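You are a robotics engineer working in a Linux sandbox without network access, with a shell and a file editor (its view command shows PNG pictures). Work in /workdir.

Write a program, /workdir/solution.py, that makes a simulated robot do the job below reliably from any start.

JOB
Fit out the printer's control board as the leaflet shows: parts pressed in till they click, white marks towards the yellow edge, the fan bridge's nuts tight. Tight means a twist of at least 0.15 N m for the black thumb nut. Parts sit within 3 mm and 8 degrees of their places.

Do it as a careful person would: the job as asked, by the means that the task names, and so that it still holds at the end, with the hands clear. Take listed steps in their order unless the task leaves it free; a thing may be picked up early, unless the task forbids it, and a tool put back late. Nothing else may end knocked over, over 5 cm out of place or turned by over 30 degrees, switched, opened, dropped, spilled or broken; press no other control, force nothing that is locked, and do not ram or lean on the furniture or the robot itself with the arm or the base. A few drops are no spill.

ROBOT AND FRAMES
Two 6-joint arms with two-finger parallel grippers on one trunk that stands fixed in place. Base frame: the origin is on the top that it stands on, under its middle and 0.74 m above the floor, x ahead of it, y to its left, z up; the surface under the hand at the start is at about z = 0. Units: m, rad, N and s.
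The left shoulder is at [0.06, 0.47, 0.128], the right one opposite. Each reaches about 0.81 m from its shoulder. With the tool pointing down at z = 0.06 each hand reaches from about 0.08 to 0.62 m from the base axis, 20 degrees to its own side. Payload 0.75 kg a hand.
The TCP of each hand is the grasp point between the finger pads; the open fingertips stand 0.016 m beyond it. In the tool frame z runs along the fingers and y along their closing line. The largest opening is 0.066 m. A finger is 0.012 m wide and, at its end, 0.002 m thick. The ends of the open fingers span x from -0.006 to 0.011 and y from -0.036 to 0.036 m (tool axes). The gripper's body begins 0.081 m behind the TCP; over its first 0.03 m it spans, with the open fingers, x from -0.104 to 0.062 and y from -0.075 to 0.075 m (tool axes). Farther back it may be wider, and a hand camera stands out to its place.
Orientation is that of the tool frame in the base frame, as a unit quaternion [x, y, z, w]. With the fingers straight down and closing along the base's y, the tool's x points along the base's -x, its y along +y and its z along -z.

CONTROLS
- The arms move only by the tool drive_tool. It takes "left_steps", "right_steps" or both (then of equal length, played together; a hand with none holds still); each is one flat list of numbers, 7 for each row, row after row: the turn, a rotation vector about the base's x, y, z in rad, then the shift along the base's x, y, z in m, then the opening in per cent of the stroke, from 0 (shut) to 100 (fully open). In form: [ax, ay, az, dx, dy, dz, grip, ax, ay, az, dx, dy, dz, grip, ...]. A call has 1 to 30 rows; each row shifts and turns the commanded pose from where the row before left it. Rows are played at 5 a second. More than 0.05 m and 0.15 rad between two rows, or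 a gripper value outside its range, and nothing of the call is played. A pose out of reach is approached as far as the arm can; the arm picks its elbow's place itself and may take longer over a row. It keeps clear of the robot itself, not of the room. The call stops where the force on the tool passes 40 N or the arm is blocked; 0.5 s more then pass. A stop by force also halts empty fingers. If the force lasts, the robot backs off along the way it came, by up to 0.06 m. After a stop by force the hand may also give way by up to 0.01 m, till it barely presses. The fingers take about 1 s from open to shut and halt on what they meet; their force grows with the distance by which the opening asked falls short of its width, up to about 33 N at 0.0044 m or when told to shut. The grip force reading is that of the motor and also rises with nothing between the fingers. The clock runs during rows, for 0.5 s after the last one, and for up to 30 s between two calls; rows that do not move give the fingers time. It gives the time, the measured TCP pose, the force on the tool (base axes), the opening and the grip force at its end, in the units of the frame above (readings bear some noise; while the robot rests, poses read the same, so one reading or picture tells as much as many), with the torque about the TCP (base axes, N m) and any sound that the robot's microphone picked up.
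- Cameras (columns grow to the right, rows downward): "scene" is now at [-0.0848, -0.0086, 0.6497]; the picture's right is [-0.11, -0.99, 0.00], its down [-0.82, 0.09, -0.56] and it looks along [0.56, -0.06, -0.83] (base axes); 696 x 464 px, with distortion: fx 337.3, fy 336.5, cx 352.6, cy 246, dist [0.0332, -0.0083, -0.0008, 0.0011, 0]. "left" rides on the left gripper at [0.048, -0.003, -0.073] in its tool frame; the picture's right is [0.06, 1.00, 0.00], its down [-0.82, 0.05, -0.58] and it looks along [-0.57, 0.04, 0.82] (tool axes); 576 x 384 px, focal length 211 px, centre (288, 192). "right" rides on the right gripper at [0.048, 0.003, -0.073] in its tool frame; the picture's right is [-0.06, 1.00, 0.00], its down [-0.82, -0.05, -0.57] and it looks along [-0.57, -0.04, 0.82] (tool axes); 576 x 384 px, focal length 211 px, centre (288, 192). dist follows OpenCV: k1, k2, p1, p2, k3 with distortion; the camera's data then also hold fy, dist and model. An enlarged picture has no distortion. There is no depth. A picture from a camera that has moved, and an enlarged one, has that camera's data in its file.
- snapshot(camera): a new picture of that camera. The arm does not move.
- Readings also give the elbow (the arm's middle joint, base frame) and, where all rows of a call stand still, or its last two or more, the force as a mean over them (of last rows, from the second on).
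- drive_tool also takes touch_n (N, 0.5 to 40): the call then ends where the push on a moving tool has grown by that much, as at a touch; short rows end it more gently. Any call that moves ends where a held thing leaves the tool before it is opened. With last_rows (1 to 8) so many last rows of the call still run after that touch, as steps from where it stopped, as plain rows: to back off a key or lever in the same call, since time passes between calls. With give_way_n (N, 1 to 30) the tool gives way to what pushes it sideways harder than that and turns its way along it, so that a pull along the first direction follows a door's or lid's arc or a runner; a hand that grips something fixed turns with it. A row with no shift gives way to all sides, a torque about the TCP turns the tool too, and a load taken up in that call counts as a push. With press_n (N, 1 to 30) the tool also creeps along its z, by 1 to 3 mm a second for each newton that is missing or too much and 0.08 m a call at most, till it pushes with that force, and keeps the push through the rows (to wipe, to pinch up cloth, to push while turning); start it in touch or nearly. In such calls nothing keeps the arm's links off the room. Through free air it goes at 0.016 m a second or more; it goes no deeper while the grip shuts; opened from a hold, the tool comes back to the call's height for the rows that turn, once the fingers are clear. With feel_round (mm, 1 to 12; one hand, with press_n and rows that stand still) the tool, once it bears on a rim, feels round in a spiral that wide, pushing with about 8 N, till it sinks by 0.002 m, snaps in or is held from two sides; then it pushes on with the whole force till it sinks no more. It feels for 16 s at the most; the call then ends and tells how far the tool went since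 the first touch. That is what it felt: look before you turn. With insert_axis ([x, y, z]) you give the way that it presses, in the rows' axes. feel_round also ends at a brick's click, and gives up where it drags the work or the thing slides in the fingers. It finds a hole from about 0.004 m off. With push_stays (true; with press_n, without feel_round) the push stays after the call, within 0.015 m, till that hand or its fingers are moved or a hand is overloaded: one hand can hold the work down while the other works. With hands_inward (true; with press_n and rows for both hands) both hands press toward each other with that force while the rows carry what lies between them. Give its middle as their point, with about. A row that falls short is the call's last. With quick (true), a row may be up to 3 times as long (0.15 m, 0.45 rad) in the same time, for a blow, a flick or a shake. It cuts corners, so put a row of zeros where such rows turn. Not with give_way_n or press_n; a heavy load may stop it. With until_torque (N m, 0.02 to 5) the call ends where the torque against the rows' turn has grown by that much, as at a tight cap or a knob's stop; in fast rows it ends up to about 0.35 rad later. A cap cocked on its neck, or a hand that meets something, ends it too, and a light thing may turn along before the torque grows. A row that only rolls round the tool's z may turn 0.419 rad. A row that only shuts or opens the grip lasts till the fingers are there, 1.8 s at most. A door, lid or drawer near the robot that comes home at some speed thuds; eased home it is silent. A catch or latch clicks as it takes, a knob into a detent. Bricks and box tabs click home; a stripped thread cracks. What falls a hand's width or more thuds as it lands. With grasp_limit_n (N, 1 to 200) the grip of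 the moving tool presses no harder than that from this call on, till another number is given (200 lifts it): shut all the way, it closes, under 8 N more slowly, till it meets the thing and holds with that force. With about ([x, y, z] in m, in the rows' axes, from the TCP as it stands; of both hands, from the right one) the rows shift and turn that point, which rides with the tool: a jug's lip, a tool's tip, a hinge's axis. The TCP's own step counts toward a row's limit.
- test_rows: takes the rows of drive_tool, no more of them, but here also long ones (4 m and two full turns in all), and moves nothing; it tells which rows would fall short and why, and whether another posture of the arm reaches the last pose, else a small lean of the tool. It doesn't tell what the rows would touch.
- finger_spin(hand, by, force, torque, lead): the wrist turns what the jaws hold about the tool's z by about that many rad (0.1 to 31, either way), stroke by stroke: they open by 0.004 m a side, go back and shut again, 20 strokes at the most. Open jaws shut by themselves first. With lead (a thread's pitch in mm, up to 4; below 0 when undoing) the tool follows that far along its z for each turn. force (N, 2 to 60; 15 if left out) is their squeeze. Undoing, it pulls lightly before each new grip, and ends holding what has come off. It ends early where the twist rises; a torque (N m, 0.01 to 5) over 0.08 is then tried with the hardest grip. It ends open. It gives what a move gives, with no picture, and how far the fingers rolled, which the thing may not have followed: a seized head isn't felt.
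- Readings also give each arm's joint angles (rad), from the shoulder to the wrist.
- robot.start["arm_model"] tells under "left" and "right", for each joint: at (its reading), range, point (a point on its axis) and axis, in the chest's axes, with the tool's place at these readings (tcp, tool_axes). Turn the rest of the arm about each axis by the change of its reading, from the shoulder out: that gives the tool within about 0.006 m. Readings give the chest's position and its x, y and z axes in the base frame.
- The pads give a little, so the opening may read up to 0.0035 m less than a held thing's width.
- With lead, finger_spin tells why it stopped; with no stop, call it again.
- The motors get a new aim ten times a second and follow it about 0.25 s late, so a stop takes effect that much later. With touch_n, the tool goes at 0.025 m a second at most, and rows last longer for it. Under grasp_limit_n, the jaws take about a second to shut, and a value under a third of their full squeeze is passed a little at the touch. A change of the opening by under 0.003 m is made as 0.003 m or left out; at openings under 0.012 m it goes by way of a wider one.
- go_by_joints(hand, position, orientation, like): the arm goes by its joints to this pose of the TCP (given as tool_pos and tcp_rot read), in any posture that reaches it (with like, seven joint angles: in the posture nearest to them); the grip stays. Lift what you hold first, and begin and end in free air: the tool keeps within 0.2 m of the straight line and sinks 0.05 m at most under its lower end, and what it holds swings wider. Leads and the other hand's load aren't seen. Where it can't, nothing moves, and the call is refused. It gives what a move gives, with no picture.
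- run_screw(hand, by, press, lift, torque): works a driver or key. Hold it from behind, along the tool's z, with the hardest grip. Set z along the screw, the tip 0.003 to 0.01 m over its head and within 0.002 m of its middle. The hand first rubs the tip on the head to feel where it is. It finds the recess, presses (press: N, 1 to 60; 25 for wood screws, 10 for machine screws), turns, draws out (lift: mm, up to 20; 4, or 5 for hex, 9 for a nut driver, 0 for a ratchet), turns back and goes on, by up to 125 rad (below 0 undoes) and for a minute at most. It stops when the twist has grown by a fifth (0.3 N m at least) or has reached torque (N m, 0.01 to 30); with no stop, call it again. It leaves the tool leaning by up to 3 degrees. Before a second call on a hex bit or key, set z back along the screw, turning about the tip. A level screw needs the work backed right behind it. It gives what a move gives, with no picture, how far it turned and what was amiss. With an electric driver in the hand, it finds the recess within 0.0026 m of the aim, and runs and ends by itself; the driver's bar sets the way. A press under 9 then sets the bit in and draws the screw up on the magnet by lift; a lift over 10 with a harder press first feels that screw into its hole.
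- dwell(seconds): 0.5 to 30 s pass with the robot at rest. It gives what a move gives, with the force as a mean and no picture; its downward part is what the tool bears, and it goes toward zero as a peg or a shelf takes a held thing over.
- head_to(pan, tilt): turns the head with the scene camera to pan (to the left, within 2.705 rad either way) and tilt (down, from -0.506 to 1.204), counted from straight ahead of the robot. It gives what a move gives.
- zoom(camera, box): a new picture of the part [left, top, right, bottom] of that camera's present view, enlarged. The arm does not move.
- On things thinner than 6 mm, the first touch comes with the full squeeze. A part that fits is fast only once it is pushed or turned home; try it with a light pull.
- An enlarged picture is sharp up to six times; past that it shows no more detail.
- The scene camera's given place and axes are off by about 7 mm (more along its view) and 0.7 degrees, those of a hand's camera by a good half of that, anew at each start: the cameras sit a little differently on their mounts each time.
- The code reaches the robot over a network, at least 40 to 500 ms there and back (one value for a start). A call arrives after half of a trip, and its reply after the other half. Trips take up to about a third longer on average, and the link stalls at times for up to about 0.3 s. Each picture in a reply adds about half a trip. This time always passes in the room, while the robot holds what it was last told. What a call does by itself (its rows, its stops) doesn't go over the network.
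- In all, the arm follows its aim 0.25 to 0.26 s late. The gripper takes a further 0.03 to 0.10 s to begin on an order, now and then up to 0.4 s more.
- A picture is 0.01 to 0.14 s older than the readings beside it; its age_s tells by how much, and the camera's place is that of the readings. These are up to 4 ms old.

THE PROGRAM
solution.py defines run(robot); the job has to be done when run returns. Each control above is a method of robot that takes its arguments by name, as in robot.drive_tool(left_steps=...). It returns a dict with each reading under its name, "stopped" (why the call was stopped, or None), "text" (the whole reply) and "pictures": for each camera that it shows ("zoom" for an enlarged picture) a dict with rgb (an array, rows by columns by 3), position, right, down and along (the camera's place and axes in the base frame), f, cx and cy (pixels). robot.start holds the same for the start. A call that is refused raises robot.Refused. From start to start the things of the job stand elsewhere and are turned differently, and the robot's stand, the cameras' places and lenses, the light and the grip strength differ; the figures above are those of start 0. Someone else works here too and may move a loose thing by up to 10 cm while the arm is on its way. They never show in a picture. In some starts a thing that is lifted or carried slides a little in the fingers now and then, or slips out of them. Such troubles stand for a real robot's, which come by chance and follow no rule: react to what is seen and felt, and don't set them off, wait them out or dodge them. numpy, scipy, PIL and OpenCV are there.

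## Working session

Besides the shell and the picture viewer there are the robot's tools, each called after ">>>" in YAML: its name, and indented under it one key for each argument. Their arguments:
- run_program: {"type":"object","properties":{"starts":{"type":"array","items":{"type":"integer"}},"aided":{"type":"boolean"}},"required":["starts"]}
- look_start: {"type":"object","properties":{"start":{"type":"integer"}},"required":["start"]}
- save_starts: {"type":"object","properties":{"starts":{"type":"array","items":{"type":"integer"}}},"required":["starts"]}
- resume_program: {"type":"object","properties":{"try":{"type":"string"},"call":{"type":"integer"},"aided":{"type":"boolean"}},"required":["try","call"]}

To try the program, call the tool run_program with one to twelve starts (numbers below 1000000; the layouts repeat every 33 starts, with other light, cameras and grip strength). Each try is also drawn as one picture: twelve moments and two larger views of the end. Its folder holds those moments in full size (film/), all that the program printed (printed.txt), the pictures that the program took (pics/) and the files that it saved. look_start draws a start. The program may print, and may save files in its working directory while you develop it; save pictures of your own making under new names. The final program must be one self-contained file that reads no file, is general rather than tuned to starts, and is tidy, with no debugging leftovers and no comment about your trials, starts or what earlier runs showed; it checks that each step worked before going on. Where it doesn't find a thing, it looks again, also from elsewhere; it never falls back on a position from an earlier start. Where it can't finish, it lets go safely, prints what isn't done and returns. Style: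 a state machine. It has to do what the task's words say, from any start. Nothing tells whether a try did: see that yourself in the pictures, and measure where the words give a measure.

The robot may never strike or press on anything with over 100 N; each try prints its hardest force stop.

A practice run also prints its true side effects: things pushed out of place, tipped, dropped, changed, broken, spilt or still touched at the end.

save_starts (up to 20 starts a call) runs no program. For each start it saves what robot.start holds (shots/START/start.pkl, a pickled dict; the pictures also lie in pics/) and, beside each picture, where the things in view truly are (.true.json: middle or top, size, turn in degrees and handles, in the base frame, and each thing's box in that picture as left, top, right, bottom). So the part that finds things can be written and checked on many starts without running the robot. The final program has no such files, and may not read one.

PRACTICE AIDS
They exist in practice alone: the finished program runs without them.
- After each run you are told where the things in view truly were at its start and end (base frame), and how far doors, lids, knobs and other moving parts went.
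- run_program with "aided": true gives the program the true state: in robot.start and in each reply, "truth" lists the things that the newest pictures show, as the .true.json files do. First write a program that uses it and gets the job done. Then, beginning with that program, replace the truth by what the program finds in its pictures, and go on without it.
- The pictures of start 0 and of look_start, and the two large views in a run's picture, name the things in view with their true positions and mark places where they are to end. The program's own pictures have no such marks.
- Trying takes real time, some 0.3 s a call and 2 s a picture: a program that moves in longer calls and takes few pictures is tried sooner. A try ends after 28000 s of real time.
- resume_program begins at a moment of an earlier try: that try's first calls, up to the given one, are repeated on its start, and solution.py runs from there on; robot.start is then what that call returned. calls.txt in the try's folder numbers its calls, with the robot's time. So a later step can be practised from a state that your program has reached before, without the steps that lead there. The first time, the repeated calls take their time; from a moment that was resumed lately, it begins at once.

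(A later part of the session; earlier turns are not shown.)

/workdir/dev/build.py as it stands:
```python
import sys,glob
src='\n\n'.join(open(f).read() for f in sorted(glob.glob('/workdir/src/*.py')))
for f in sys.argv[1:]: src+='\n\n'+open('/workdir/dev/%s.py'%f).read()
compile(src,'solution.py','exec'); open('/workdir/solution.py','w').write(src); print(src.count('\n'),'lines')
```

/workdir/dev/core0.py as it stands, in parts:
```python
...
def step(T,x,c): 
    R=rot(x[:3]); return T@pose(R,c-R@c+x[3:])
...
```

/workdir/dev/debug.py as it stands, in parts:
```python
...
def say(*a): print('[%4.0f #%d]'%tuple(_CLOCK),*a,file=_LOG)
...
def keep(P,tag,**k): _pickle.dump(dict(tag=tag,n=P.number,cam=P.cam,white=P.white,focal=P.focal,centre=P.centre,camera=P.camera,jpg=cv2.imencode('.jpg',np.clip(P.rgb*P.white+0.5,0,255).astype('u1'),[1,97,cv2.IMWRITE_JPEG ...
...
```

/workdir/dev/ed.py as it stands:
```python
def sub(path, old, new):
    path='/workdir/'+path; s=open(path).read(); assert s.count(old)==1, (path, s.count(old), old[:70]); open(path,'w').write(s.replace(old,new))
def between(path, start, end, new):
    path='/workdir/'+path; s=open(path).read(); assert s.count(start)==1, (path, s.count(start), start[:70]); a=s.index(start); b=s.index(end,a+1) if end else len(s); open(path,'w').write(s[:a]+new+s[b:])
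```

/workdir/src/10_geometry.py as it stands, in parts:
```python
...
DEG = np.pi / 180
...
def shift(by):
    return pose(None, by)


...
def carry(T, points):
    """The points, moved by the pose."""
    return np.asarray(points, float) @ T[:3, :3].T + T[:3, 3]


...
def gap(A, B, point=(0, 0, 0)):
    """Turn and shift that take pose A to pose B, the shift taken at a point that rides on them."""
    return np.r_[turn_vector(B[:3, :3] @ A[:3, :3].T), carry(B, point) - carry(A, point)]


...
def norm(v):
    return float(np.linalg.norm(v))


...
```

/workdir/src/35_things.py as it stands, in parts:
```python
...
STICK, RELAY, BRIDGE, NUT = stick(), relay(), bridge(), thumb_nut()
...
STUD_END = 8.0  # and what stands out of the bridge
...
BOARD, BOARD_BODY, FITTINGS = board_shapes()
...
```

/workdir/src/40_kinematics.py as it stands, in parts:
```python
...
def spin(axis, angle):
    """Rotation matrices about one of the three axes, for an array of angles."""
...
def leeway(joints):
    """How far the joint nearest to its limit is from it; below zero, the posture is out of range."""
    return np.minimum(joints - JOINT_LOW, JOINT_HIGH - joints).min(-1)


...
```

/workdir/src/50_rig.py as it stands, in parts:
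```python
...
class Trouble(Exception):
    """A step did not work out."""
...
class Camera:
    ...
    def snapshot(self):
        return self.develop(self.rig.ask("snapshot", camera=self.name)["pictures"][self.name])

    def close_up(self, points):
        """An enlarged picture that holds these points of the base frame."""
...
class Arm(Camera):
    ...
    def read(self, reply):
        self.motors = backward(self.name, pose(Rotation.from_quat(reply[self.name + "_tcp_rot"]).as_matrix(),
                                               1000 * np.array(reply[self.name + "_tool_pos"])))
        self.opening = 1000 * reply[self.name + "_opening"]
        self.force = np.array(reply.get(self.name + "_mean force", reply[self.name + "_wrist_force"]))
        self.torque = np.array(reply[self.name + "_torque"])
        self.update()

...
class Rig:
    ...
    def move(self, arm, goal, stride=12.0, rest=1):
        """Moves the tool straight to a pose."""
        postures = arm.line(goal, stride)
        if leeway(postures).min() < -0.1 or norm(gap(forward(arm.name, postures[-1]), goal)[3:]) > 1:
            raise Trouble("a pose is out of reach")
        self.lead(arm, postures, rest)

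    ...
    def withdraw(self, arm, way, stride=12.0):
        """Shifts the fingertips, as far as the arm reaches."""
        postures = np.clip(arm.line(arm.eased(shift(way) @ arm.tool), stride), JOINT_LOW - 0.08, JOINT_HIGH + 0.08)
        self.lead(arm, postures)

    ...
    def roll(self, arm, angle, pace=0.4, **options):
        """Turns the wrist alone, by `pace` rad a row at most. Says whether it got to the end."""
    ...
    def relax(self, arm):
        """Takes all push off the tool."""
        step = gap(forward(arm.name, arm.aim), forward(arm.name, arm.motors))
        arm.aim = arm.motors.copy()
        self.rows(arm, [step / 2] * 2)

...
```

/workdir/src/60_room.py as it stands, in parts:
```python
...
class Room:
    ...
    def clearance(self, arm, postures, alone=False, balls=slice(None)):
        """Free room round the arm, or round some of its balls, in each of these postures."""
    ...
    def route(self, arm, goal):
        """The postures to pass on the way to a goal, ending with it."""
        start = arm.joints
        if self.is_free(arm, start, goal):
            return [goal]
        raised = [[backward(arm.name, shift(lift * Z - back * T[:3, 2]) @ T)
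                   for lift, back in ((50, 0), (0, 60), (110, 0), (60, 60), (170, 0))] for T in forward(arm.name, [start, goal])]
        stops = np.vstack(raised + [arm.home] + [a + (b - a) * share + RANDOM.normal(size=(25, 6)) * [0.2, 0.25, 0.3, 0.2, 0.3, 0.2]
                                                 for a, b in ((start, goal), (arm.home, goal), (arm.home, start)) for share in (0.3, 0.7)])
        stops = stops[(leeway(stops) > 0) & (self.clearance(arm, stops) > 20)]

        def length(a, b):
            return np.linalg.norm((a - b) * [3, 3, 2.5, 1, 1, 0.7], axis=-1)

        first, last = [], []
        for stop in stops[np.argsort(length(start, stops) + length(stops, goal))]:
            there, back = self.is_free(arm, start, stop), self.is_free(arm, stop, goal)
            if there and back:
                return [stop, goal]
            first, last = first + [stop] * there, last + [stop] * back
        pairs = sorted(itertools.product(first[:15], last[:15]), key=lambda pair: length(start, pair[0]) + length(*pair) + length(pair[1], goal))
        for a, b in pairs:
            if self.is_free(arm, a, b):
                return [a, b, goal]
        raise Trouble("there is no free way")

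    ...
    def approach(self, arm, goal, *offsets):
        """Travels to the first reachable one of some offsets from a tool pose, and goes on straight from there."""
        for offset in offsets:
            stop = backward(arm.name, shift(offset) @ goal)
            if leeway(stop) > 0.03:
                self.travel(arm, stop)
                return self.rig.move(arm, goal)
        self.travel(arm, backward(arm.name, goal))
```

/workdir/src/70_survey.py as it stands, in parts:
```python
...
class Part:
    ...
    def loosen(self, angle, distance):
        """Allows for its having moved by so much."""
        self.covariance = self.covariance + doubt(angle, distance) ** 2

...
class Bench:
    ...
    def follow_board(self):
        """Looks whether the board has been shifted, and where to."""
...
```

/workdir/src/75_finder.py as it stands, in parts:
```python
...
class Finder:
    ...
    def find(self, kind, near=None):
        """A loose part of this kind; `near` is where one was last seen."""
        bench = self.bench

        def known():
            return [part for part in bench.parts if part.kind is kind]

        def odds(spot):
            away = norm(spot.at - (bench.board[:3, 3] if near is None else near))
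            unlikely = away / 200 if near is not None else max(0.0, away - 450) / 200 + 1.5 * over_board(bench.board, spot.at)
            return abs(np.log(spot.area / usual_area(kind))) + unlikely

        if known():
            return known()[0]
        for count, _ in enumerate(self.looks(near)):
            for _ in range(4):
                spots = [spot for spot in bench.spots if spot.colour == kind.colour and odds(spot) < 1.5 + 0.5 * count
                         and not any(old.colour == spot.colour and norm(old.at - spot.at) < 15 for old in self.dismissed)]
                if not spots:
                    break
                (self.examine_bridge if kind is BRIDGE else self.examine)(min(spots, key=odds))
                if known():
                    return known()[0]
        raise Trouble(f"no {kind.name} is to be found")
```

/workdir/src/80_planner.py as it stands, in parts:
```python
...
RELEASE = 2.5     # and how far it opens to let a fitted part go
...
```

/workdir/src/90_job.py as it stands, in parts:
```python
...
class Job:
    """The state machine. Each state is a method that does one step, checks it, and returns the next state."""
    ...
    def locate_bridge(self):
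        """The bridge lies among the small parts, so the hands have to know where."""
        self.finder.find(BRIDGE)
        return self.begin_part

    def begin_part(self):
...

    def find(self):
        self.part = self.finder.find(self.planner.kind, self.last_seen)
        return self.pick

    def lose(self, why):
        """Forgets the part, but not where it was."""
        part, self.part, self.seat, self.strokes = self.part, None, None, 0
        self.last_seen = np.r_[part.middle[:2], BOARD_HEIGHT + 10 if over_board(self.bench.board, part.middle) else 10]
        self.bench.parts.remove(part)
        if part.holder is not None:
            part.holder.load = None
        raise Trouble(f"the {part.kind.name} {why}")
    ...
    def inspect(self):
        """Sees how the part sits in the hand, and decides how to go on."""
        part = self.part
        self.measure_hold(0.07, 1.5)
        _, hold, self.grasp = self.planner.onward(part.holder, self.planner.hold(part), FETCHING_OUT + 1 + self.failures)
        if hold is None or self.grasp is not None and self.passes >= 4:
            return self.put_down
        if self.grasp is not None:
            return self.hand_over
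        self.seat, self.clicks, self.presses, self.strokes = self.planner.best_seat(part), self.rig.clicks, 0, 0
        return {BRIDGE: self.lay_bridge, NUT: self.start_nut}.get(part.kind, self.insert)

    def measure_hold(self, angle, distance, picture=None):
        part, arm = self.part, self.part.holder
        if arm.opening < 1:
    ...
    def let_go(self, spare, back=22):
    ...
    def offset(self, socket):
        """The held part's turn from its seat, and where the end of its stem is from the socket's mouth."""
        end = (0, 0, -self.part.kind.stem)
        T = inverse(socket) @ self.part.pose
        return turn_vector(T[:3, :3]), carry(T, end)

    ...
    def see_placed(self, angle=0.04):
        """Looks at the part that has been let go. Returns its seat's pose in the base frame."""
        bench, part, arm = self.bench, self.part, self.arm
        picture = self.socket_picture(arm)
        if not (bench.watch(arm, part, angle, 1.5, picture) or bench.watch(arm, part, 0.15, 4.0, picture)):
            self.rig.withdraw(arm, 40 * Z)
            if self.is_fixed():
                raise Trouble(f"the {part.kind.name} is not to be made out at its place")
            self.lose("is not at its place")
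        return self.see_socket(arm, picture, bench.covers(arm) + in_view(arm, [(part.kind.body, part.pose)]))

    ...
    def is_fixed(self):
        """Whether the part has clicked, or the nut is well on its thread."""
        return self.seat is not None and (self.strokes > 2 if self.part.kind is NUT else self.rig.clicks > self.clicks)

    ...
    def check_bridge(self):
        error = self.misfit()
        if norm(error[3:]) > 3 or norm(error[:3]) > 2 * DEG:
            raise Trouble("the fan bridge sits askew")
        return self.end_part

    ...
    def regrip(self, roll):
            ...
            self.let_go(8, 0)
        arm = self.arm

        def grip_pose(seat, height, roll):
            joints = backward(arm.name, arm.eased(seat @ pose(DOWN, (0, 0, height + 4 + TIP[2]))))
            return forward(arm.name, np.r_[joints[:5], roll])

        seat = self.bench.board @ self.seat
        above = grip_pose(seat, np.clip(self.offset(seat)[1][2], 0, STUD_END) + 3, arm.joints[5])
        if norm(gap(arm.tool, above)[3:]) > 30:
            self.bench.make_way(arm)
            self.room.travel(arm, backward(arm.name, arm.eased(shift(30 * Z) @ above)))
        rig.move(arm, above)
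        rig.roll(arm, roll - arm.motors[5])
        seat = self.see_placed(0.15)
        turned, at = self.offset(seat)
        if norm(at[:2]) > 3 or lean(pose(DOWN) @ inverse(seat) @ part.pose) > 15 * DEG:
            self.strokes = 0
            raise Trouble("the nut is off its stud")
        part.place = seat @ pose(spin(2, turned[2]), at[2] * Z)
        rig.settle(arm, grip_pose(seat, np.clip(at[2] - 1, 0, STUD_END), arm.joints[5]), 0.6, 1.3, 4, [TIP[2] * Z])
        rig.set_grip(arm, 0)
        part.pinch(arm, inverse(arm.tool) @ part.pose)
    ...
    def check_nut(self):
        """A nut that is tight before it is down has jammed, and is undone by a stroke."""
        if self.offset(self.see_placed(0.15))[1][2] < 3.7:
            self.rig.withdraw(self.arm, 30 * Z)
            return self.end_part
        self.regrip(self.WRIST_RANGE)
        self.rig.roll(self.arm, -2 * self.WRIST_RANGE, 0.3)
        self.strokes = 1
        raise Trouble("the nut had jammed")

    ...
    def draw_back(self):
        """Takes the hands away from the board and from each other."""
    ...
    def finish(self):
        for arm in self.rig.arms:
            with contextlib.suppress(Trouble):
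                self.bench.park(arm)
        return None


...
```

```bash
cd /workdir && cp -r src bak/src_035 && python3 - <<'EOF'
exec(open('dev/ed.py').read())
J='src/90_job.py'
sub('src/60_room.py',"stops = stops[(leeway(stops) > 0) & (self.clearance(arm, stops) > 20)]","stops = stops[(leeway(stops) > 0) & (stops[:, 2] > 0.45) & (self.clearance(arm, stops) > 20)]")
sub('src/60_room.py',"            if leeway(stop) > 0.03:","            if leeway(stop) > 0.03 and stop[2] > 0.42:")
sub(J,'''    def find(self):
        self.part = self.finder.find(self.planner.kind, self.last_seen)
        return self.pick
''','''    def find(self):
        planner = self.planner
        self.part = self.finder.find(planner.kind, self.last_seen)
        if self.part is None:
            self.failures += self.MOST_FAILURES // 2
            raise Trouble(f"no {planner.kind.name} is to be found")
        if planner.kind is NUT:  # it goes on the nearest free stud
            self.todo.sort(key=lambda step: norm(carry(self.bench.board, step[1]) - self.part.middle))
            planner.seat, planner.targets = shift(self.todo[0][1]), {}
        return self.pick
''')
sub(J,'''        self.finder.find(BRIDGE)
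        return self.begin_part
''','''        if self.finder.find(BRIDGE) is None:
            self.failures += self.MOST_FAILURES // 2
            raise Trouble("the fan bridge is not to be found")
        return self.begin_part
''')
sub('src/75_finder.py','''        raise Trouble(f"no {kind.name} is to be found")''','''        return None''')
sub('src/75_finder.py','''"""A loose part of this kind; `near` is where one was last seen."""''','''"""A loose part of this kind, or None; `near` is where one was last seen."""''')
sub(J,'''            self.rig.withdraw(arm, 40 * Z)
            if self.is_fixed():
''','''            self.rig.withdraw(arm, 40 * Z)
            self.board_in_doubt = True
            if self.is_fixed():
''')
sub(J,"if norm(error[3:]) > 3 or norm(error[:3]) > 2 * DEG:","if norm(error[3:5]) > 3.5 or error[5] > 4.5 or norm(error[:3]) > 2.5 * DEG:")
sub(J,"0, STUD_END) + 3, arm.joints[5])\n        if norm(gap(arm.tool, above)[3:]) > 30:","0, STUD_END) + 12, arm.joints[5])\n        if norm(gap(arm.tool, above)[3:]) > 35:")
sub(J,'''        rig.move(arm, above)
        rig.roll(''','''        rig.move(arm, above)
        rig.relax(arm)
        rig.roll(''')
sub(J,"if self.offset(self.see_placed(0.15))[1][2] < 3.7:","if self.offset(self.see_placed(0.15))[1][2] < (4.6 if self.strokes > 5 else 3.5):")
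sub(J,'''        part = self.part
        if part is None:
            return self.find
        part.loosen(3 * DEG, 2)
        if part.holder is not None and (self.strokes or self.is_fixed()):
            self.let_go(8 if part.kind is NUT else RELEASE)
        self.draw_back()
        if self.board_in_doubt:
            self.board_in_doubt = False
            self.bench.follow_board()
        if part.holder is not None:
''','''        part = self.part
        if part is not None and part.holder is not None and (self.strokes or self.is_fixed()):
            self.let_go(8 if part.kind is NUT else RELEASE)
        self.draw_back()
        if self.board_in_doubt:
            self.board_in_doubt = False
            self.bench.follow_board()
        if part is None:
            return self.find
        part.loosen(3 * DEG, 2)
        if part.holder is not None:
''')
EOF
cat >> dev/debug.py <<'EOF'
def verdict(job):
    rig=job.rig; P=rig.scene.close_up(carry(job.bench.board,BOARD.hull*1.2)); keep(P,'end'); r=rig.robot.snapshot(camera='scene'); T=r.get('truth')
    if T:
        T=T.get('things',T) if isinstance(T,dict) else T; B=[t for t in T if t['name']=='fan bridge'][0]; a=B['yaw']; a=(a+90+90)%180-90
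        for t in T:
            d=spin(2,-a*DEG)@(1000*(np.array(t['centre'])-B['centre']))+(44,0,0); say('TRUE',t['name'],d.round(1),'yaw %.0f tilt %.0f'%((t['yaw']-a+180)%360-180,t.get('tilt',0)))
    import resource; say('END clicks',rig.clicks,'todo',len(job.todo),'cpu %.0f'%_time.process_time(),'mem',resource.getrusage(0).ru_maxrss//1024)
def run(robot):
    job=Job(robot); job.run(job.prepare); verdict(job)
EOF
python3 dev/build.py debug; free -m
```

```text
2960 lines
               total        used        free      shared  buff/cache   available
Mem:            3984         350        3659          13         197        3634
Swap:              0           0           0
```

>>> run_program:
  starts: [33,34,35,36,37,38,39,40]
  aided: true

```text
start 33: the program ran to its end; ended at 1082 s after 565 calls; force stops 0; side effects: none; picture: runs/036_start33/film.png
truly, at the start (base frame, m): fan bridge middle [0.385, 0.245, 0.016], turned -90.0 degrees; blue driver module middle [0.255, 0.2, 0.016], turned -123.0 degrees; blue driver module middle [0.261, 0.388, 0.012], turned 67.0 degrees; gold driver module middle [0.259, 0.14, 0.016], turned -19.0 degrees; gold driver module middle [0.334, 0.378, 0.012], turned 90.0 degrees; red driver module middle [0.333, 0.262, 0.016], turned 0.0 degrees; processor module middle [0.265, 0.274, 0.015], turned 78.0 degrees; wireless module middle [0.446, 0.289, 0.009], turned 135.0 degrees; plug-in relay middle [0.082, 0.29, 0.008], turned -135.0 degrees; plug-in relay middle [0.082, 0.13, 0.008], turned 13.0 degrees; red fuse middle [0.152, -0.218, 0.011], turned 135.0 degrees; blue fuse middle [0.232, -0.191, 0.011], turned -176.0 degrees; yellow fuse middle [0.285, -0.245, 0.011], turned -3.0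 degrees; green terminal block middle [0.316, -0.367, 0.015], turned -116.0 degrees; green terminal block middle [0.155, -0.313, 0.015], turned -96.0 degrees; orange terminal block middle [0.091, -0.132, 0.007], turned 165.0 degrees
truly, at the end (base frame, m): fan bridge middle [0.385, 0.245, 0.016], turned -90.0 degrees; blue driver module middle [0.332, 0.063, 0.076], turned -89.0 degrees; blue driver module middle [0.332, 0.032, 0.076], turned -90.0 degrees; gold driver module middle [0.332, 0.0, 0.076], turned -90.0 degrees; gold driver module middle [0.332, -0.032, 0.076], turned -90.0 degrees; red driver module middle [0.332, -0.064, 0.076], turned -90.0 degrees; processor module middle [0.288, 0.048, 0.071], turned -90.0 degrees; wireless module middle [0.446, 0.289, 0.009], turned 135.0 degrees; plug-in relay middle [0.082, 0.29, 0.008], turned -135.0 degrees; plug-in relay middle [0.082, 0.13, 0.008], turned 13.0 degrees; red fuse middle [0.151, -0.218, 0.011], turned 135.0 degrees; blue fuse middle [0.232, -0.191, 0.011], turned -176.0 degrees; yellow fuse middle [0.285, -0.245, 0.011], turned -3.0 degrees; green terminal block middle [0.315, -0.367, 0.015], turned -116.0 degrees; green terminal block middle [0.155, -0.314, 0.015], turned -96.0 degrees; orange terminal block middle [0.091, -0.132, 0.007], turned 165.0 degrees
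find: no wireless module is to be found
find: no wireless module is to be found
Not done: wireless module, stick, relay, relay, red fuse, blue fuse, yellow fuse, green terminal block, green terminal block, orange terminal block, orange terminal block, fan bridge, thumb nut, thumb nut

start 34: the program ran to its end; ended at 2705 s after 1430 calls; force stops 0; side effects: none; picture: runs/036_start34/film.png
truly, at the start (base frame, m): fan bridge middle [0.453, 0.27, 0.016], turned 110.0 degrees; blue driver module middle [0.374, 0.331, 0.008], turned -167.0 degrees; blue driver module middle [0.283, 0.372, 0.012], turned 160.0 degrees; gold driver module middle [0.34, 0.174, 0.016], turned 57.0 degrees; gold driver module middle [0.32, 0.126, 0.016], turned 7.0 degrees; red driver module middle [0.36, 0.1, 0.02], turned -90.0 degrees; processor module middle [0.314, 0.24, 0.015], turned 77.0 degrees; wireless module middle [0.3, 0.175, 0.015], turned -90.0 degrees; plug-in relay middle [0.103, 0.311, 0.008], turned 54.0 degrees; plug-in relay middle [0.216, 0.197, 0.016], turned -122.0 degrees; red fuse middle [0.311, -0.229, 0.011], turned 153.0 degrees; blue fuse middle [0.203, -0.21, 0.011], turned 173.0 degrees; yellow fuse middle [0.343, -0.182, 0.011], turned -26.0 degrees; green terminal block middle [0.365, -0.353, 0.015], turned -115.0 degrees; green terminal block middle [0.064, -0.329, 0.007], turned 179.0 degrees; orange terminal block middle [0.144, -0.23, 0.007], turned 180.0 degrees
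truly, at the end (base frame, m): fan bridge middle [0.374, -0.048, 0.103], turned -91.0 degrees; blue driver module middle [0.374, -0.017, 0.076], turned -91.0 degrees; blue driver module middle [0.375, 0.015, 0.076], turned -91.0 degrees; gold driver module middle [0.373, -0.081, 0.076], turned -91.0 degrees; gold driver module middle [0.374, -0.049, 0.076], turned -91.0 degrees; red driver module middle [0.373, -0.113, 0.076], turned -91.0 degrees; processor module middle [0.331, 0.0, 0.071], turned -91.0 degrees; wireless module middle [0.33, -0.051, 0.072], turned -91.0 degrees; plug-in relay middle [0.329, -0.129, 0.08], turned 89.0 degrees; plug-in relay middle [0.329, -0.092, 0.08], turned 89.0 degrees; red fuse middle [0.287, 0.042, 0.074], turned -91.0 degrees; blue fuse middle [0.287, 0.02, 0.074], turned 90.0 degrees; yellow fuse middle [0.286, -0.002, 0.074], turned -91.0 degrees; green terminal block middle [0.286, -0.032, 0.075], turned -92.0 degrees; green terminal block middle [0.286, -0.061, 0.075], turned -91.0 degrees; orange terminal block middle [0.285, -0.095, 0.075], turned -91.0 degrees
insert: the stick does not go in
insert: a pose is out of reach
insert: the stick does not go in
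hand_over: there is no free way

start 35: the program ran to its end; ended at 3484 s after 2006 calls; force stops 0; side effects: none; picture: runs/036_start35/film.png
truly, at the start (base frame, m): fan bridge middle [0.447, 0.279, 0.016], turned -92.0 degrees; blue driver module middle [0.317, 0.177, 0.016], turned -147.0 degrees; blue driver module middle [0.298, 0.131, 0.016], turned 3.0 degrees; gold driver module middle [0.36, 0.24, 0.02], turned -90.0 degrees; gold driver module middle [0.339, 0.297, 0.016], turned -44.0 degrees; red driver module middle [0.294, 0.239, 0.016], turned 87.0 degrees; processor module middle [0.36, 0.348, 0.015], turned 102.0 degrees; wireless module middle [0.3, 0.363, 0.015], turned 42.0 degrees; plug-in relay middle [0.229, 0.365, 0.016], turned 83.0 degrees; plug-in relay middle [0.109, 0.226, 0.008], turned 176.0 degrees; red fuse middle [0.337, -0.451, 0.003], turned -105.0 degrees; blue fuse middle [0.333, -0.326, 0.011], turned -152.0 degrees; yellow fuse middle [0.122, -0.226, 0.003], turned 161.0 degrees; green terminal block middle [0.091, -0.163, 0.007], turned -84.0 degrees; green terminal block middle [0.271, -0.2, 0.015], turned 33.0 degrees; orange terminal block middle [0.215, -0.227, 0.015], turned -75.0 degrees
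truly, at the end (base frame, m): fan bridge middle [0.383, 0.002, 0.104], turned 90.0 degrees; blue driver module middle [0.383, 0.066, 0.076], turned -90.0 degrees; blue driver module middle [0.383, 0.033, 0.077], turned -90.0 degrees; gold driver module middle [0.383, -0.03, 0.076], turned -90.0 degrees; gold driver module middle [0.383, 0.002, 0.076], turned -90.0 degrees; red driver module middle [0.383, -0.062, 0.075], turned -90.0 degrees; processor module middle [0.339, 0.05, 0.072], turned -90.0 degrees; wireless module middle [0.339, -0.001, 0.071], turned -90.0 degrees; plug-in relay middle [0.339, -0.079, 0.08], turned -90.0 degrees; plug-in relay middle [0.339, -0.042, 0.08], turned -90.0 degrees; red fuse middle [0.294, 0.092, 0.074], turned -91.0 degrees; blue fuse middle [0.294, 0.07, 0.074], turned 90.0 degrees; yellow fuse middle [0.294, 0.048, 0.074], turned -90.0 degrees; green terminal block middle [0.295, 0.018, 0.075], turned -90.0 degrees; green terminal block middle [0.295, -0.011, 0.075], turned -90.0 degrees; orange terminal block middle [0.295, -0.045, 0.075], turned -90.0 degrees
insert: a pose is out of reach
put_down: the gold driver had to be set down
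hand_over: there is no free way
put_down: stopped in row 23 (right hand): the held thing left the tool; the commanded pose is now the measured one
inspect: the thumb nut has slipped out
find: no thumb nut is to be found
find: no thumb nut is to be found
Not done: thumb nut

start 36: the program ran to its end; ended at 2373 s after 1392 calls; force stops 7, the hardest at 59 N; side effects: none; picture: runs/036_start36/film.png
truly, at the start (base frame, m): fan bridge middle [0.435, 0.245, 0.016], turned -90.0 degrees; blue driver module middle [0.36, 0.33, 0.02], turned -90.0 degrees; blue driver module middle [0.492, 0.291, 0.013], turned -3.0 degrees; gold driver module middle [0.319, 0.148, 0.016], turned -100.0 degrees; gold driver module middle [0.337, 0.206, 0.016], turned 99.0 degrees; red driver module middle [0.493, 0.231, 0.012], turned -11.0 degrees; processor module middle [0.316, 0.279, 0.015], turned -76.0 degrees; wireless module middle [0.3, 0.225, 0.015], turned -90.0 degrees; plug-in relay middle [0.22, 0.362, 0.016], turned -146.0 degrees; plug-in relay middle [0.175, 0.137, 0.01], turned 112.0 degrees; red fuse middle [0.108, -0.128, 0.003], turned -43.0 degrees; blue fuse middle [0.202, -0.221, 0.011], turned -170.0 degrees; yellow fuse middle [0.367, -0.349, 0.011], turned -118.0 degrees; green terminal block middle [0.196, -0.429, 0.007], turned -121.0 degrees; green terminal block middle [0.113, -0.188, 0.007], turned 88.0 degrees; orange terminal block middle [0.205, -0.36, 0.015], turned -163.0 degrees
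truly, at the end (base frame, m): fan bridge middle [0.154, 0.24, 0.102], turned -82.0 degrees; blue driver module middle [0.159, 0.208, 0.075], turned 99.0 degrees; blue driver module middle [0.164, 0.176, 0.075], turned 99.0 degrees; gold driver module middle [0.154, 0.24, 0.075], turned 99.0 degrees; gold driver module middle [0.149, 0.271, 0.074], turned 99.0 degrees; red driver module middle [0.144, 0.303, 0.074], turned 99.0 degrees; processor module middle [0.204, 0.199, 0.071], turned 100.0 degrees; wireless module middle [0.197, 0.249, 0.071], turned 100.0 degrees; plug-in relay middle [0.193, 0.29, 0.08], turned 99.0 degrees; plug-in relay middle [0.185, 0.326, 0.078], turned -81.0 degrees; red fuse middle [0.254, 0.164, 0.074], turned -78.0 degrees; blue fuse middle [0.251, 0.186, 0.074], turned 101.0 degrees; yellow fuse middle [0.248, 0.208, 0.073], turned 98.0 degrees; green terminal block middle [0.239, 0.266, 0.074], turned 99.0 degrees; green terminal block middle [0.243, 0.237, 0.074], turned 99.0 degrees; orange terminal block middle [0.228, 0.336, 0.073], turned 99.0 degrees
insert: a pose is out of reach
insert: there is no free way
insert: there is no free way
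insert: there is no free way
insert: there is no free way
put_down: there is no free way
insert: there is no free way
insert: there is no free way
insert: there is no free way
put_down: there is no free way
insert: there is no free way
insert: there is no free way
pick: the blue fuse was missed
pick: the blue fuse was missed
hand_over: there is no free way
put_down: the thumb nut had to be set down
start_nut: the socket is not to be made out
recover: the board is not in view
hand_over: the other hand does not see the thumb nut
put_down: stopped in row 7 (left hand): the held thing left the tool; the commanded pose is now the measured one
inspect: the thumb nut has slipped out
find: stopped in row 5 (left hand): the force on the tool passed its limit at 46 N (the readings are from after the stop); the commanded pose is now the measured one
find: stopped in row 7 (left hand): the force on the tool passed its limit at 56 N (the readings are from after the stop); the commanded pose is now the measured one
find: stopped in row 5 (left hand): the force on the tool passed its limit at 46 N (the readings are from after the stop); the commanded pose is now the measured one
find: stopped in row 3 (left hand): the force on the tool passed its limit at 44 N (the readings are from after the stop); the commanded pose is now the measured one
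find: stopped in row 5 (left hand): the force on the tool passed its limit at 40 N (the readings are from after the stop); the commanded pose is now the measured one
find: stopped in row 14 (left hand): the force on the tool passed its limit at 59 N (the readings are from after the stop); the commanded pose is now the measured one
find: stopped in row 6 (left hand): the arm was blocked (hand on something outside); the commanded pose is now the measured one
find: stopped in row 3 (left hand): the force on the tool passed its limit at 55 N (the readings are from after the stop); the commanded pose is now the measured one
Not done: thumb nut

start 37: the program ran to its end; ended at 2746 s after 1628 calls; force stops 8, the hardest at 46 N; side effects: none; picture: runs/036_start37/film.png
truly, at the start (base frame, m): fan bridge middle [0.415, 0.232, 0.016], turned -86.0 degrees; blue driver module middle [0.339, 0.095, 0.016], turned 20.0 degrees; blue driver module middle [0.36, 0.235, 0.02], turned -90.0 degrees; gold driver module middle [0.6, 0.199, 0.012], turned 78.0 degrees; gold driver module middle [0.484, 0.233, 0.015], turned -13.0 degrees; red driver module middle [0.301, 0.137, 0.016], turned 113.0 degrees; processor module middle [0.484, 0.29, 0.015], turned -121.0 degrees; wireless module middle [0.338, 0.201, 0.015], turned 98.0 degrees; plug-in relay middle [0.192, 0.334, 0.012], turned -97.0 degrees; plug-in relay middle [0.197, 0.204, 0.016], turned 142.0 degrees; red fuse middle [0.355, -0.334, 0.011], turned 27.0 degrees; blue fuse middle [0.215, -0.339, 0.011], turned 143.0 degrees; yellow fuse middle [0.203, -0.301, 0.011], turned 112.0 degrees; green terminal block middle [0.354, -0.428, 0.01], turned 135.0 degrees; green terminal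 block middle [0.099, -0.259, 0.007], turned 7.0 degrees; orange terminal block middle [0.287, -0.226, 0.015], turned -62.0 degrees
truly, at the end (base frame, m): fan bridge middle [0.417, 0.233, 0.016], turned -86.0 degrees; blue driver module middle [0.135, 0.13, 0.063], turned -17.0 degrees; blue driver module middle [0.171, 0.105, 0.065], turned -79.0 degrees; gold driver module middle [0.149, 0.021, 0.066], turned 102.0 degrees; gold driver module middle [0.039, -0.059, 0.011], turned -82.0 degrees; red driver module middle [0.309, 0.04, 0.017], turned -79.0 degrees; processor module middle [0.109, 0.129, 0.062], turned -79.0 degrees; wireless module middle [0.119, 0.079, 0.063], turned -79.0 degrees; plug-in relay middle [0.085, 0.105, 0.062], turned -87.0 degrees; plug-in relay middle [0.065, -0.324, 0.008], turned 99.0 degrees; red fuse middle [0.088, 0.156, 0.057], turned 108.0 degrees; blue fuse middle [0.061, 0.14, 0.067], turned -80.0 degrees; yellow fuse middle [0.066, 0.118, 0.067], turned 102.0 degrees; green terminal block middle [0.072, 0.089, 0.067], turned -79.0 degrees; green terminal block middle [0.289, -0.119, 0.016], turned -83.0 degrees; orange terminal block middle [0.313, -0.227, 0.015], turned -77.0 degrees
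pick: the yellow fuse was missed
hand_over: stopped in row 23 (right hand): the held thing left the tool; the commanded pose is now the measured one
inspect: the green terminal block has slipped out
insert: stopped in row 4 (right hand): the force on the tool passed its limit at 40 N (the readings are from after the stop); the commanded pose is now the measured one
recover: stopped in row 3 (right hand): the held thing left the tool; the commanded pose is now the measured one
inspect: the green terminal block has slipped out
insert: stopped in row 5 (right hand): the arm was blocked; the commanded pose is now the measured one
put_down: stopped in row 7 (right hand): the held thing left the tool; the commanded pose is now the measured one
inspect: the green terminal block has slipped out
find: stopped in row 4 (right hand): the force on the tool passed its limit at 44 N (the readings are from after the stop); the commanded pose is now the measured one
find: stopped in row 20 (right hand): the force on the tool passed its limit at 40 N (the readings are from after the stop); the commanded pose is now the measured one
find: stopped in row 3 (left hand): the force on the tool passed its limit at 43 N (the readings are from after the stop); the commanded pose is now the measured one
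find: stopped in row 3 (left hand): the force on the tool passed its limit at 40 N (the readings are from after the stop); the commanded pose is now the measured one
find: stopped in row 4 (right hand): the arm was blocked (hand on something outside); the commanded pose is now the measured one
find: stopped in row 3 (left hand): the force on the tool passed its limit at 46 N (the readings are from after the stop); the commanded pose is now the measured one
find: stopped in row 7 (left hand): the force on the tool passed its limit at 44 N (the readings are from after the stop); the commanded pose is now the measured one
find: stopped in row 7 (left hand): the force on the tool passed its limit at 44 N (the readings are from after the stop); the commanded pose is now the measured one
Not done: green terminal block, orange terminal block, orange terminal block, fan bridge, thumb nut, thumb nut

start 38: the program ran to its end; ended at 2564 s after 1672 calls; force stops 1, the hardest at 40 N; side effects: none; picture: runs/036_start38/film.png
truly, at the start (base frame, m): fan bridge middle [0.45, 0.409, 0.016], turned 5.0 degrees; blue driver module middle [0.482, 0.285, 0.016], turned -176.0 degrees; blue driver module middle [0.341, 0.323, 0.016], turned 84.0 degrees; gold driver module middle [0.342, 0.281, 0.016], turned 91.0 degrees; gold driver module middle [0.478, 0.34, 0.016], turned 48.0 degrees; red driver module middle [0.311, 0.441, 0.011], turned 79.0 degrees; processor module middle [0.3, 0.355, 0.015], turned -90.0 degrees; wireless module middle [0.3, 0.275, 0.015], turned -90.0 degrees; plug-in relay middle [0.214, 0.467, 0.008], turned 83.0 degrees; plug-in relay middle [0.199, 0.222, 0.016], turned 177.0 degrees; red fuse middle [0.188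, -0.079, 0.008], turned -175.0 degrees; blue fuse middle [0.167, -0.248, 0.003], turned 58.0 degrees; yellow fuse middle [0.219, -0.265, 0.011], turned -5.0 degrees; green terminal block middle [0.274, -0.31, 0.015], turned 15.0 degrees; green terminal block middle [0.203, -0.142, 0.015], turned -118.0 degrees; orange terminal block middle [0.358, -0.384, 0.007], turned -160.0 degrees
truly, at the end (base frame, m): fan bridge middle [0.372, 0.044, 0.103], turned -93.0 degrees; blue driver module middle [0.373, 0.076, 0.076], turned -93.0 degrees; blue driver module middle [0.375, 0.108, 0.076], turned -93.0 degrees; gold driver module middle [0.371, 0.044, 0.076], turned -93.0 degrees; gold driver module middle [0.37, 0.012, 0.076], turned -93.0 degrees; red driver module middle [0.368, -0.02, 0.076], turned -93.0 degrees; processor module middle [0.33, 0.095, 0.071], turned -93.0 degrees; wireless module middle [0.328, 0.044, 0.071], turned -94.0 degrees; plug-in relay middle [0.325, 0.003, 0.08], turned 87.0 degrees; plug-in relay middle [0.323, -0.034, 0.08], turned -93.0 degrees; red fuse middle [0.288, 0.139, 0.074], turned 87.0 degrees; blue fuse middle [0.287, 0.117, 0.074], turned 86.0 degrees; yellow fuse middle [0.286, 0.095, 0.074], turned -93.0 degrees; green terminal block middle [0.285, 0.065, 0.075], turned -93.0 degrees; green terminal block middle [0.283, 0.036, 0.075], turned -93.0 degrees; orange terminal block middle [0.281, 0.002, 0.075], turned -93.0 degrees
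hand_over: there is no free way
hand_over: stopped in row 15 (left hand): the held thing left the tool; the commanded pose is now the measured one
inspect: the blue driver has slipped out
hand_over: the blue driver is not as it was
insert: the gold driver does not go in
insert: the gold driver does not go in
insert: a pose is out of reach
put_down: the gold driver had to be set down
insert: the gold driver does not go in
hand_over: the gold driver is not as it was
put_down: the gold driver had to be set down
put_down: the thumb nut had to be set down

start 39: the program ran to its end; ended at 1519 s after 1025 calls; force stops 0; side effects: none; picture: runs/036_start39/film.png
truly, at the start (base frame, m): fan bridge middle [0.41, 0.293, 0.016], turned 92.0 degrees; blue driver module middle [0.503, 0.276, 0.011], turned -7.0 degrees; blue driver module middle [0.343, 0.19, 0.016], turned -154.0 degrees; gold driver module middle [0.349, 0.362, 0.016], turned -77.0 degrees; gold driver module middle [0.498, 0.324, 0.008], turned -72.0 degrees; red driver module middle [0.295, 0.148, 0.016], turned 73.0 degrees; processor module middle [0.302, 0.362, 0.015], turned -76.0 degrees; wireless module middle [0.304, 0.274, 0.015], turned -75.0 degrees; plug-in relay middle [0.226, 0.36, 0.016], turned -156.0 degrees; plug-in relay middle [0.222, 0.145, 0.016], turned -52.0 degrees; red fuse middle [0.235, -0.391, 0.003], turned -70.0 degrees; blue fuse middle [0.154, -0.221, 0.003], turned 48.0 degrees; yellow fuse middle [0.295, -0.124, 0.011], turned 170.0 degrees; green terminal block middle [0.18, -0.368, 0.007], turned 132.0 degrees; green terminal block middle [0.178, -0.137, 0.007], turned 156.0 degrees; orange terminal block middle [0.331, -0.431, 0.007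], turned 29.0 degrees
truly, at the end (base frame, m): fan bridge middle [0.41, 0.293, 0.016], turned 92.0 degrees; blue driver module middle [0.382, 0.063, 0.076], turned -90.0 degrees; blue driver module middle [0.382, 0.031, 0.076], turned -90.0 degrees; gold driver module middle [0.382, -0.033, 0.076], turned -90.0 degrees; gold driver module middle [0.382, -0.001, 0.076], turned -90.0 degrees; red driver module middle [0.382, -0.065, 0.075], turned -90.0 degrees; processor module middle [0.338, 0.048, 0.071], turned -90.0 degrees; wireless module middle [0.338, -0.003, 0.072], turned -90.0 degrees; plug-in relay middle [0.337, -0.082, 0.08], turned -90.0 degrees; plug-in relay middle [0.337, -0.045, 0.08], turned 89.0 degrees; red fuse middle [0.294, 0.09, 0.074], turned 89.0 degrees; blue fuse middle [0.294, 0.068, 0.074], turned 89.0 degrees; yellow fuse middle [0.294, -0.125, 0.011], turned 170.0 degrees; green terminal block middle [0.18, -0.368, 0.007], turned 132.0 degrees; green terminal block middle [0.178, -0.137, 0.007], turned 156.0 degrees; orange terminal block middle [0.331, -0.431, 0.007], turned 29.0 degrees
insert: stopped in row 1 (right hand): the arm was blocked; the commanded pose is now the measured one
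put_down: the blue driver had to be set down
insert: a pose is out of reach
pick: the red fuse was missed
pick: the yellow fuse cannot be taken as it seems to lie
pick: the yellow fuse cannot be taken as it seems to lie
pick: the yellow fuse cannot be taken as it seems to lie
pick: the yellow fuse cannot be taken as it seems to lie
pick: the yellow fuse cannot be taken as it seems to lie
pick: the yellow fuse cannot be taken as it seems to lie
pick: the yellow fuse cannot be taken as it seems to lie
pick: the yellow fuse cannot be taken as it seems to lie
pick: the yellow fuse cannot be taken as it seems to lie
pick: the yellow fuse cannot be taken as it seems to lie
pick: the yellow fuse cannot be taken as it seems to lie
pick: the yellow fuse cannot be taken as it seems to lie
pick: the yellow fuse cannot be taken as it seems to lie
pick: the yellow fuse cannot be taken as it seems to lie
Not done: yellow fuse, green terminal block, green terminal block, orange terminal block, orange terminal block, fan bridge, thumb nut, thumb nut

start 40: the program ran to its end; ended at 2111 s after 1340 calls; force stops 0; side effects: none; picture: runs/036_start40/film.png
truly, at the start (base frame, m): fan bridge middle [0.435, 0.245, 0.016], turned -90.0 degrees; blue driver module middle [0.316, 0.282, 0.016], turned -13.0 degrees; blue driver module middle [0.318, 0.162, 0.016], turned -153.0 degrees; gold driver module middle [0.305, 0.345, 0.016], turned 147.0 degrees; gold driver module middle [0.379, 0.225, 0.016], turned 99.0 degrees; red driver module middle [0.366, 0.387, 0.011], turned 78.0 degrees; processor module middle [0.363, 0.291, 0.015], turned -18.0 degrees; wireless module middle [0.3, 0.225, 0.015], turned -90.0 degrees; plug-in relay middle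 [0.223, 0.389, 0.011], turned -36.0 degrees; plug-in relay middle [0.217, 0.212, 0.016], turned -85.0 degrees; red fuse middle [0.256, -0.43, 0.003], turned 133.0 degrees; blue fuse middle [0.334, -0.277, 0.011], turned 153.0 degrees; yellow fuse middle [0.277, -0.244, 0.011], turned 86.0 degrees; green terminal block middle [0.167, -0.266, 0.007], turned -128.0 degrees; green terminal block middle [0.204, -0.139, 0.015], turned -62.0 degrees; orange terminal block middle [0.346, -0.355, 0.015], turned 114.0 degrees
truly, at the end (base frame, m): fan bridge middle [0.375, 0.001, 0.103], turned 89.0 degrees; blue driver module middle [0.377, 0.064, 0.076], turned -91.0 degrees; blue driver module middle [0.377, 0.031, 0.076], turned -91.0 degrees; gold driver module middle [0.375, -0.032, 0.076], turned -91.0 degrees; gold driver module middle [0.376, 0.0, 0.076], turned -91.0 degrees; red driver module middle [0.375, -0.064, 0.076], turned -91.0 degrees; processor module middle [0.332, 0.049, 0.072], turned -91.0 degrees; wireless module middle [0.332, -0.002, 0.071], turned -91.0 degrees; plug-in relay middle [0.33, -0.08, 0.08], turned -91.0 degrees; plug-in relay middle [0.331, -0.043, 0.08], turned -91.0 degrees; red fuse middle [0.289, 0.091, 0.074], turned -91.0 degrees; blue fuse middle [0.288, 0.069, 0.074], turned 89.0 degrees; yellow fuse middle [0.288, 0.047, 0.074], turned 88.0 degrees; green terminal block middle [0.288, 0.017, 0.075], turned -91.0 degrees; green terminal block middle [0.288, -0.012, 0.075], turned -91.0 degrees; orange terminal block middle [0.287, -0.046, 0.075], turned -91.0 degrees
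put_down: the thumb nut had to be set down
```

```bash
cd /workdir; grep -h "END" runs/036_*/log.txt; grep -n -E "TROUBLE|STATE begin_part" runs/036_start37/log.txt | cut -c1-130 | sed -n 10,26p
```

```text
[1081 #564] END clicks 6 todo 14 cpu 62 mem 311
[2704 #1429] END clicks 17 todo 0 cpu 65 mem 450
[3484 #2005] END clicks 17 todo 1 cpu 183 mem 348
[2372 #1391] END clicks 17 todo 1 cpu 79 mem 431
[2746 #1627] END clicks 14 todo 6 cpu 134 mem 335
[2563 #1671] END clicks 17 todo 0 cpu 87 mem 365
[1519 #1024] END clicks 12 todo 8 cpu 60 mem 296
[2110 #1339] END clicks 17 todo 0 cpu 86 mem 454
414:[ 757 #489] STATE begin_part relay cpu 28
459:[ 832 #534] STATE begin_part red fuse cpu 31
501:[ 900 #575] STATE begin_part blue fuse cpu 32
549:[ 985 #633] STATE begin_part yellow fuse cpu 34
559:[1005 #645] TROUBLE the yellow fuse was missed
607:[1085 #703] STATE begin_part green terminal block cpu 38
625:[1116 #719] TROUBLE stopped in row 23 (right hand): the held thing left the tool; the commanded pose is now the measured one
628:[1118 #721] TROUBLE the green terminal block has slipped out
710:[1345 #857] STATE begin_part green terminal block cpu 51
765:[1540 #967] TROUBLE stopped in row 4 (right hand): the force on the tool passed its limit at 40 N (the readings are from after
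770:[1543 #970] TROUBLE stopped in row 3 (right hand): the held thing left the tool; the commanded pose is now the measured one
776:[1547 #973] TROUBLE the green terminal block has slipped out
900:[1781 #1111] TROUBLE stopped in row 5 (right hand): the arm was blocked; the commanded pose is now the measured one
906:[1786 #1114] TROUBLE stopped in row 7 (right hand): the held thing left the tool; the commanded pose is now the measured one
911:[1788 #1116] TROUBLE the green terminal block has slipped out
927:[1808 #1130] TROUBLE stopped in row 4 (right hand): the force on the tool passed its limit at 44 N (the readings are from afte
939:[1825 #1140] TROUBLE stopped in row 20 (right hand): the force on the tool passed its limit at 40 N (the readings are from aft
```

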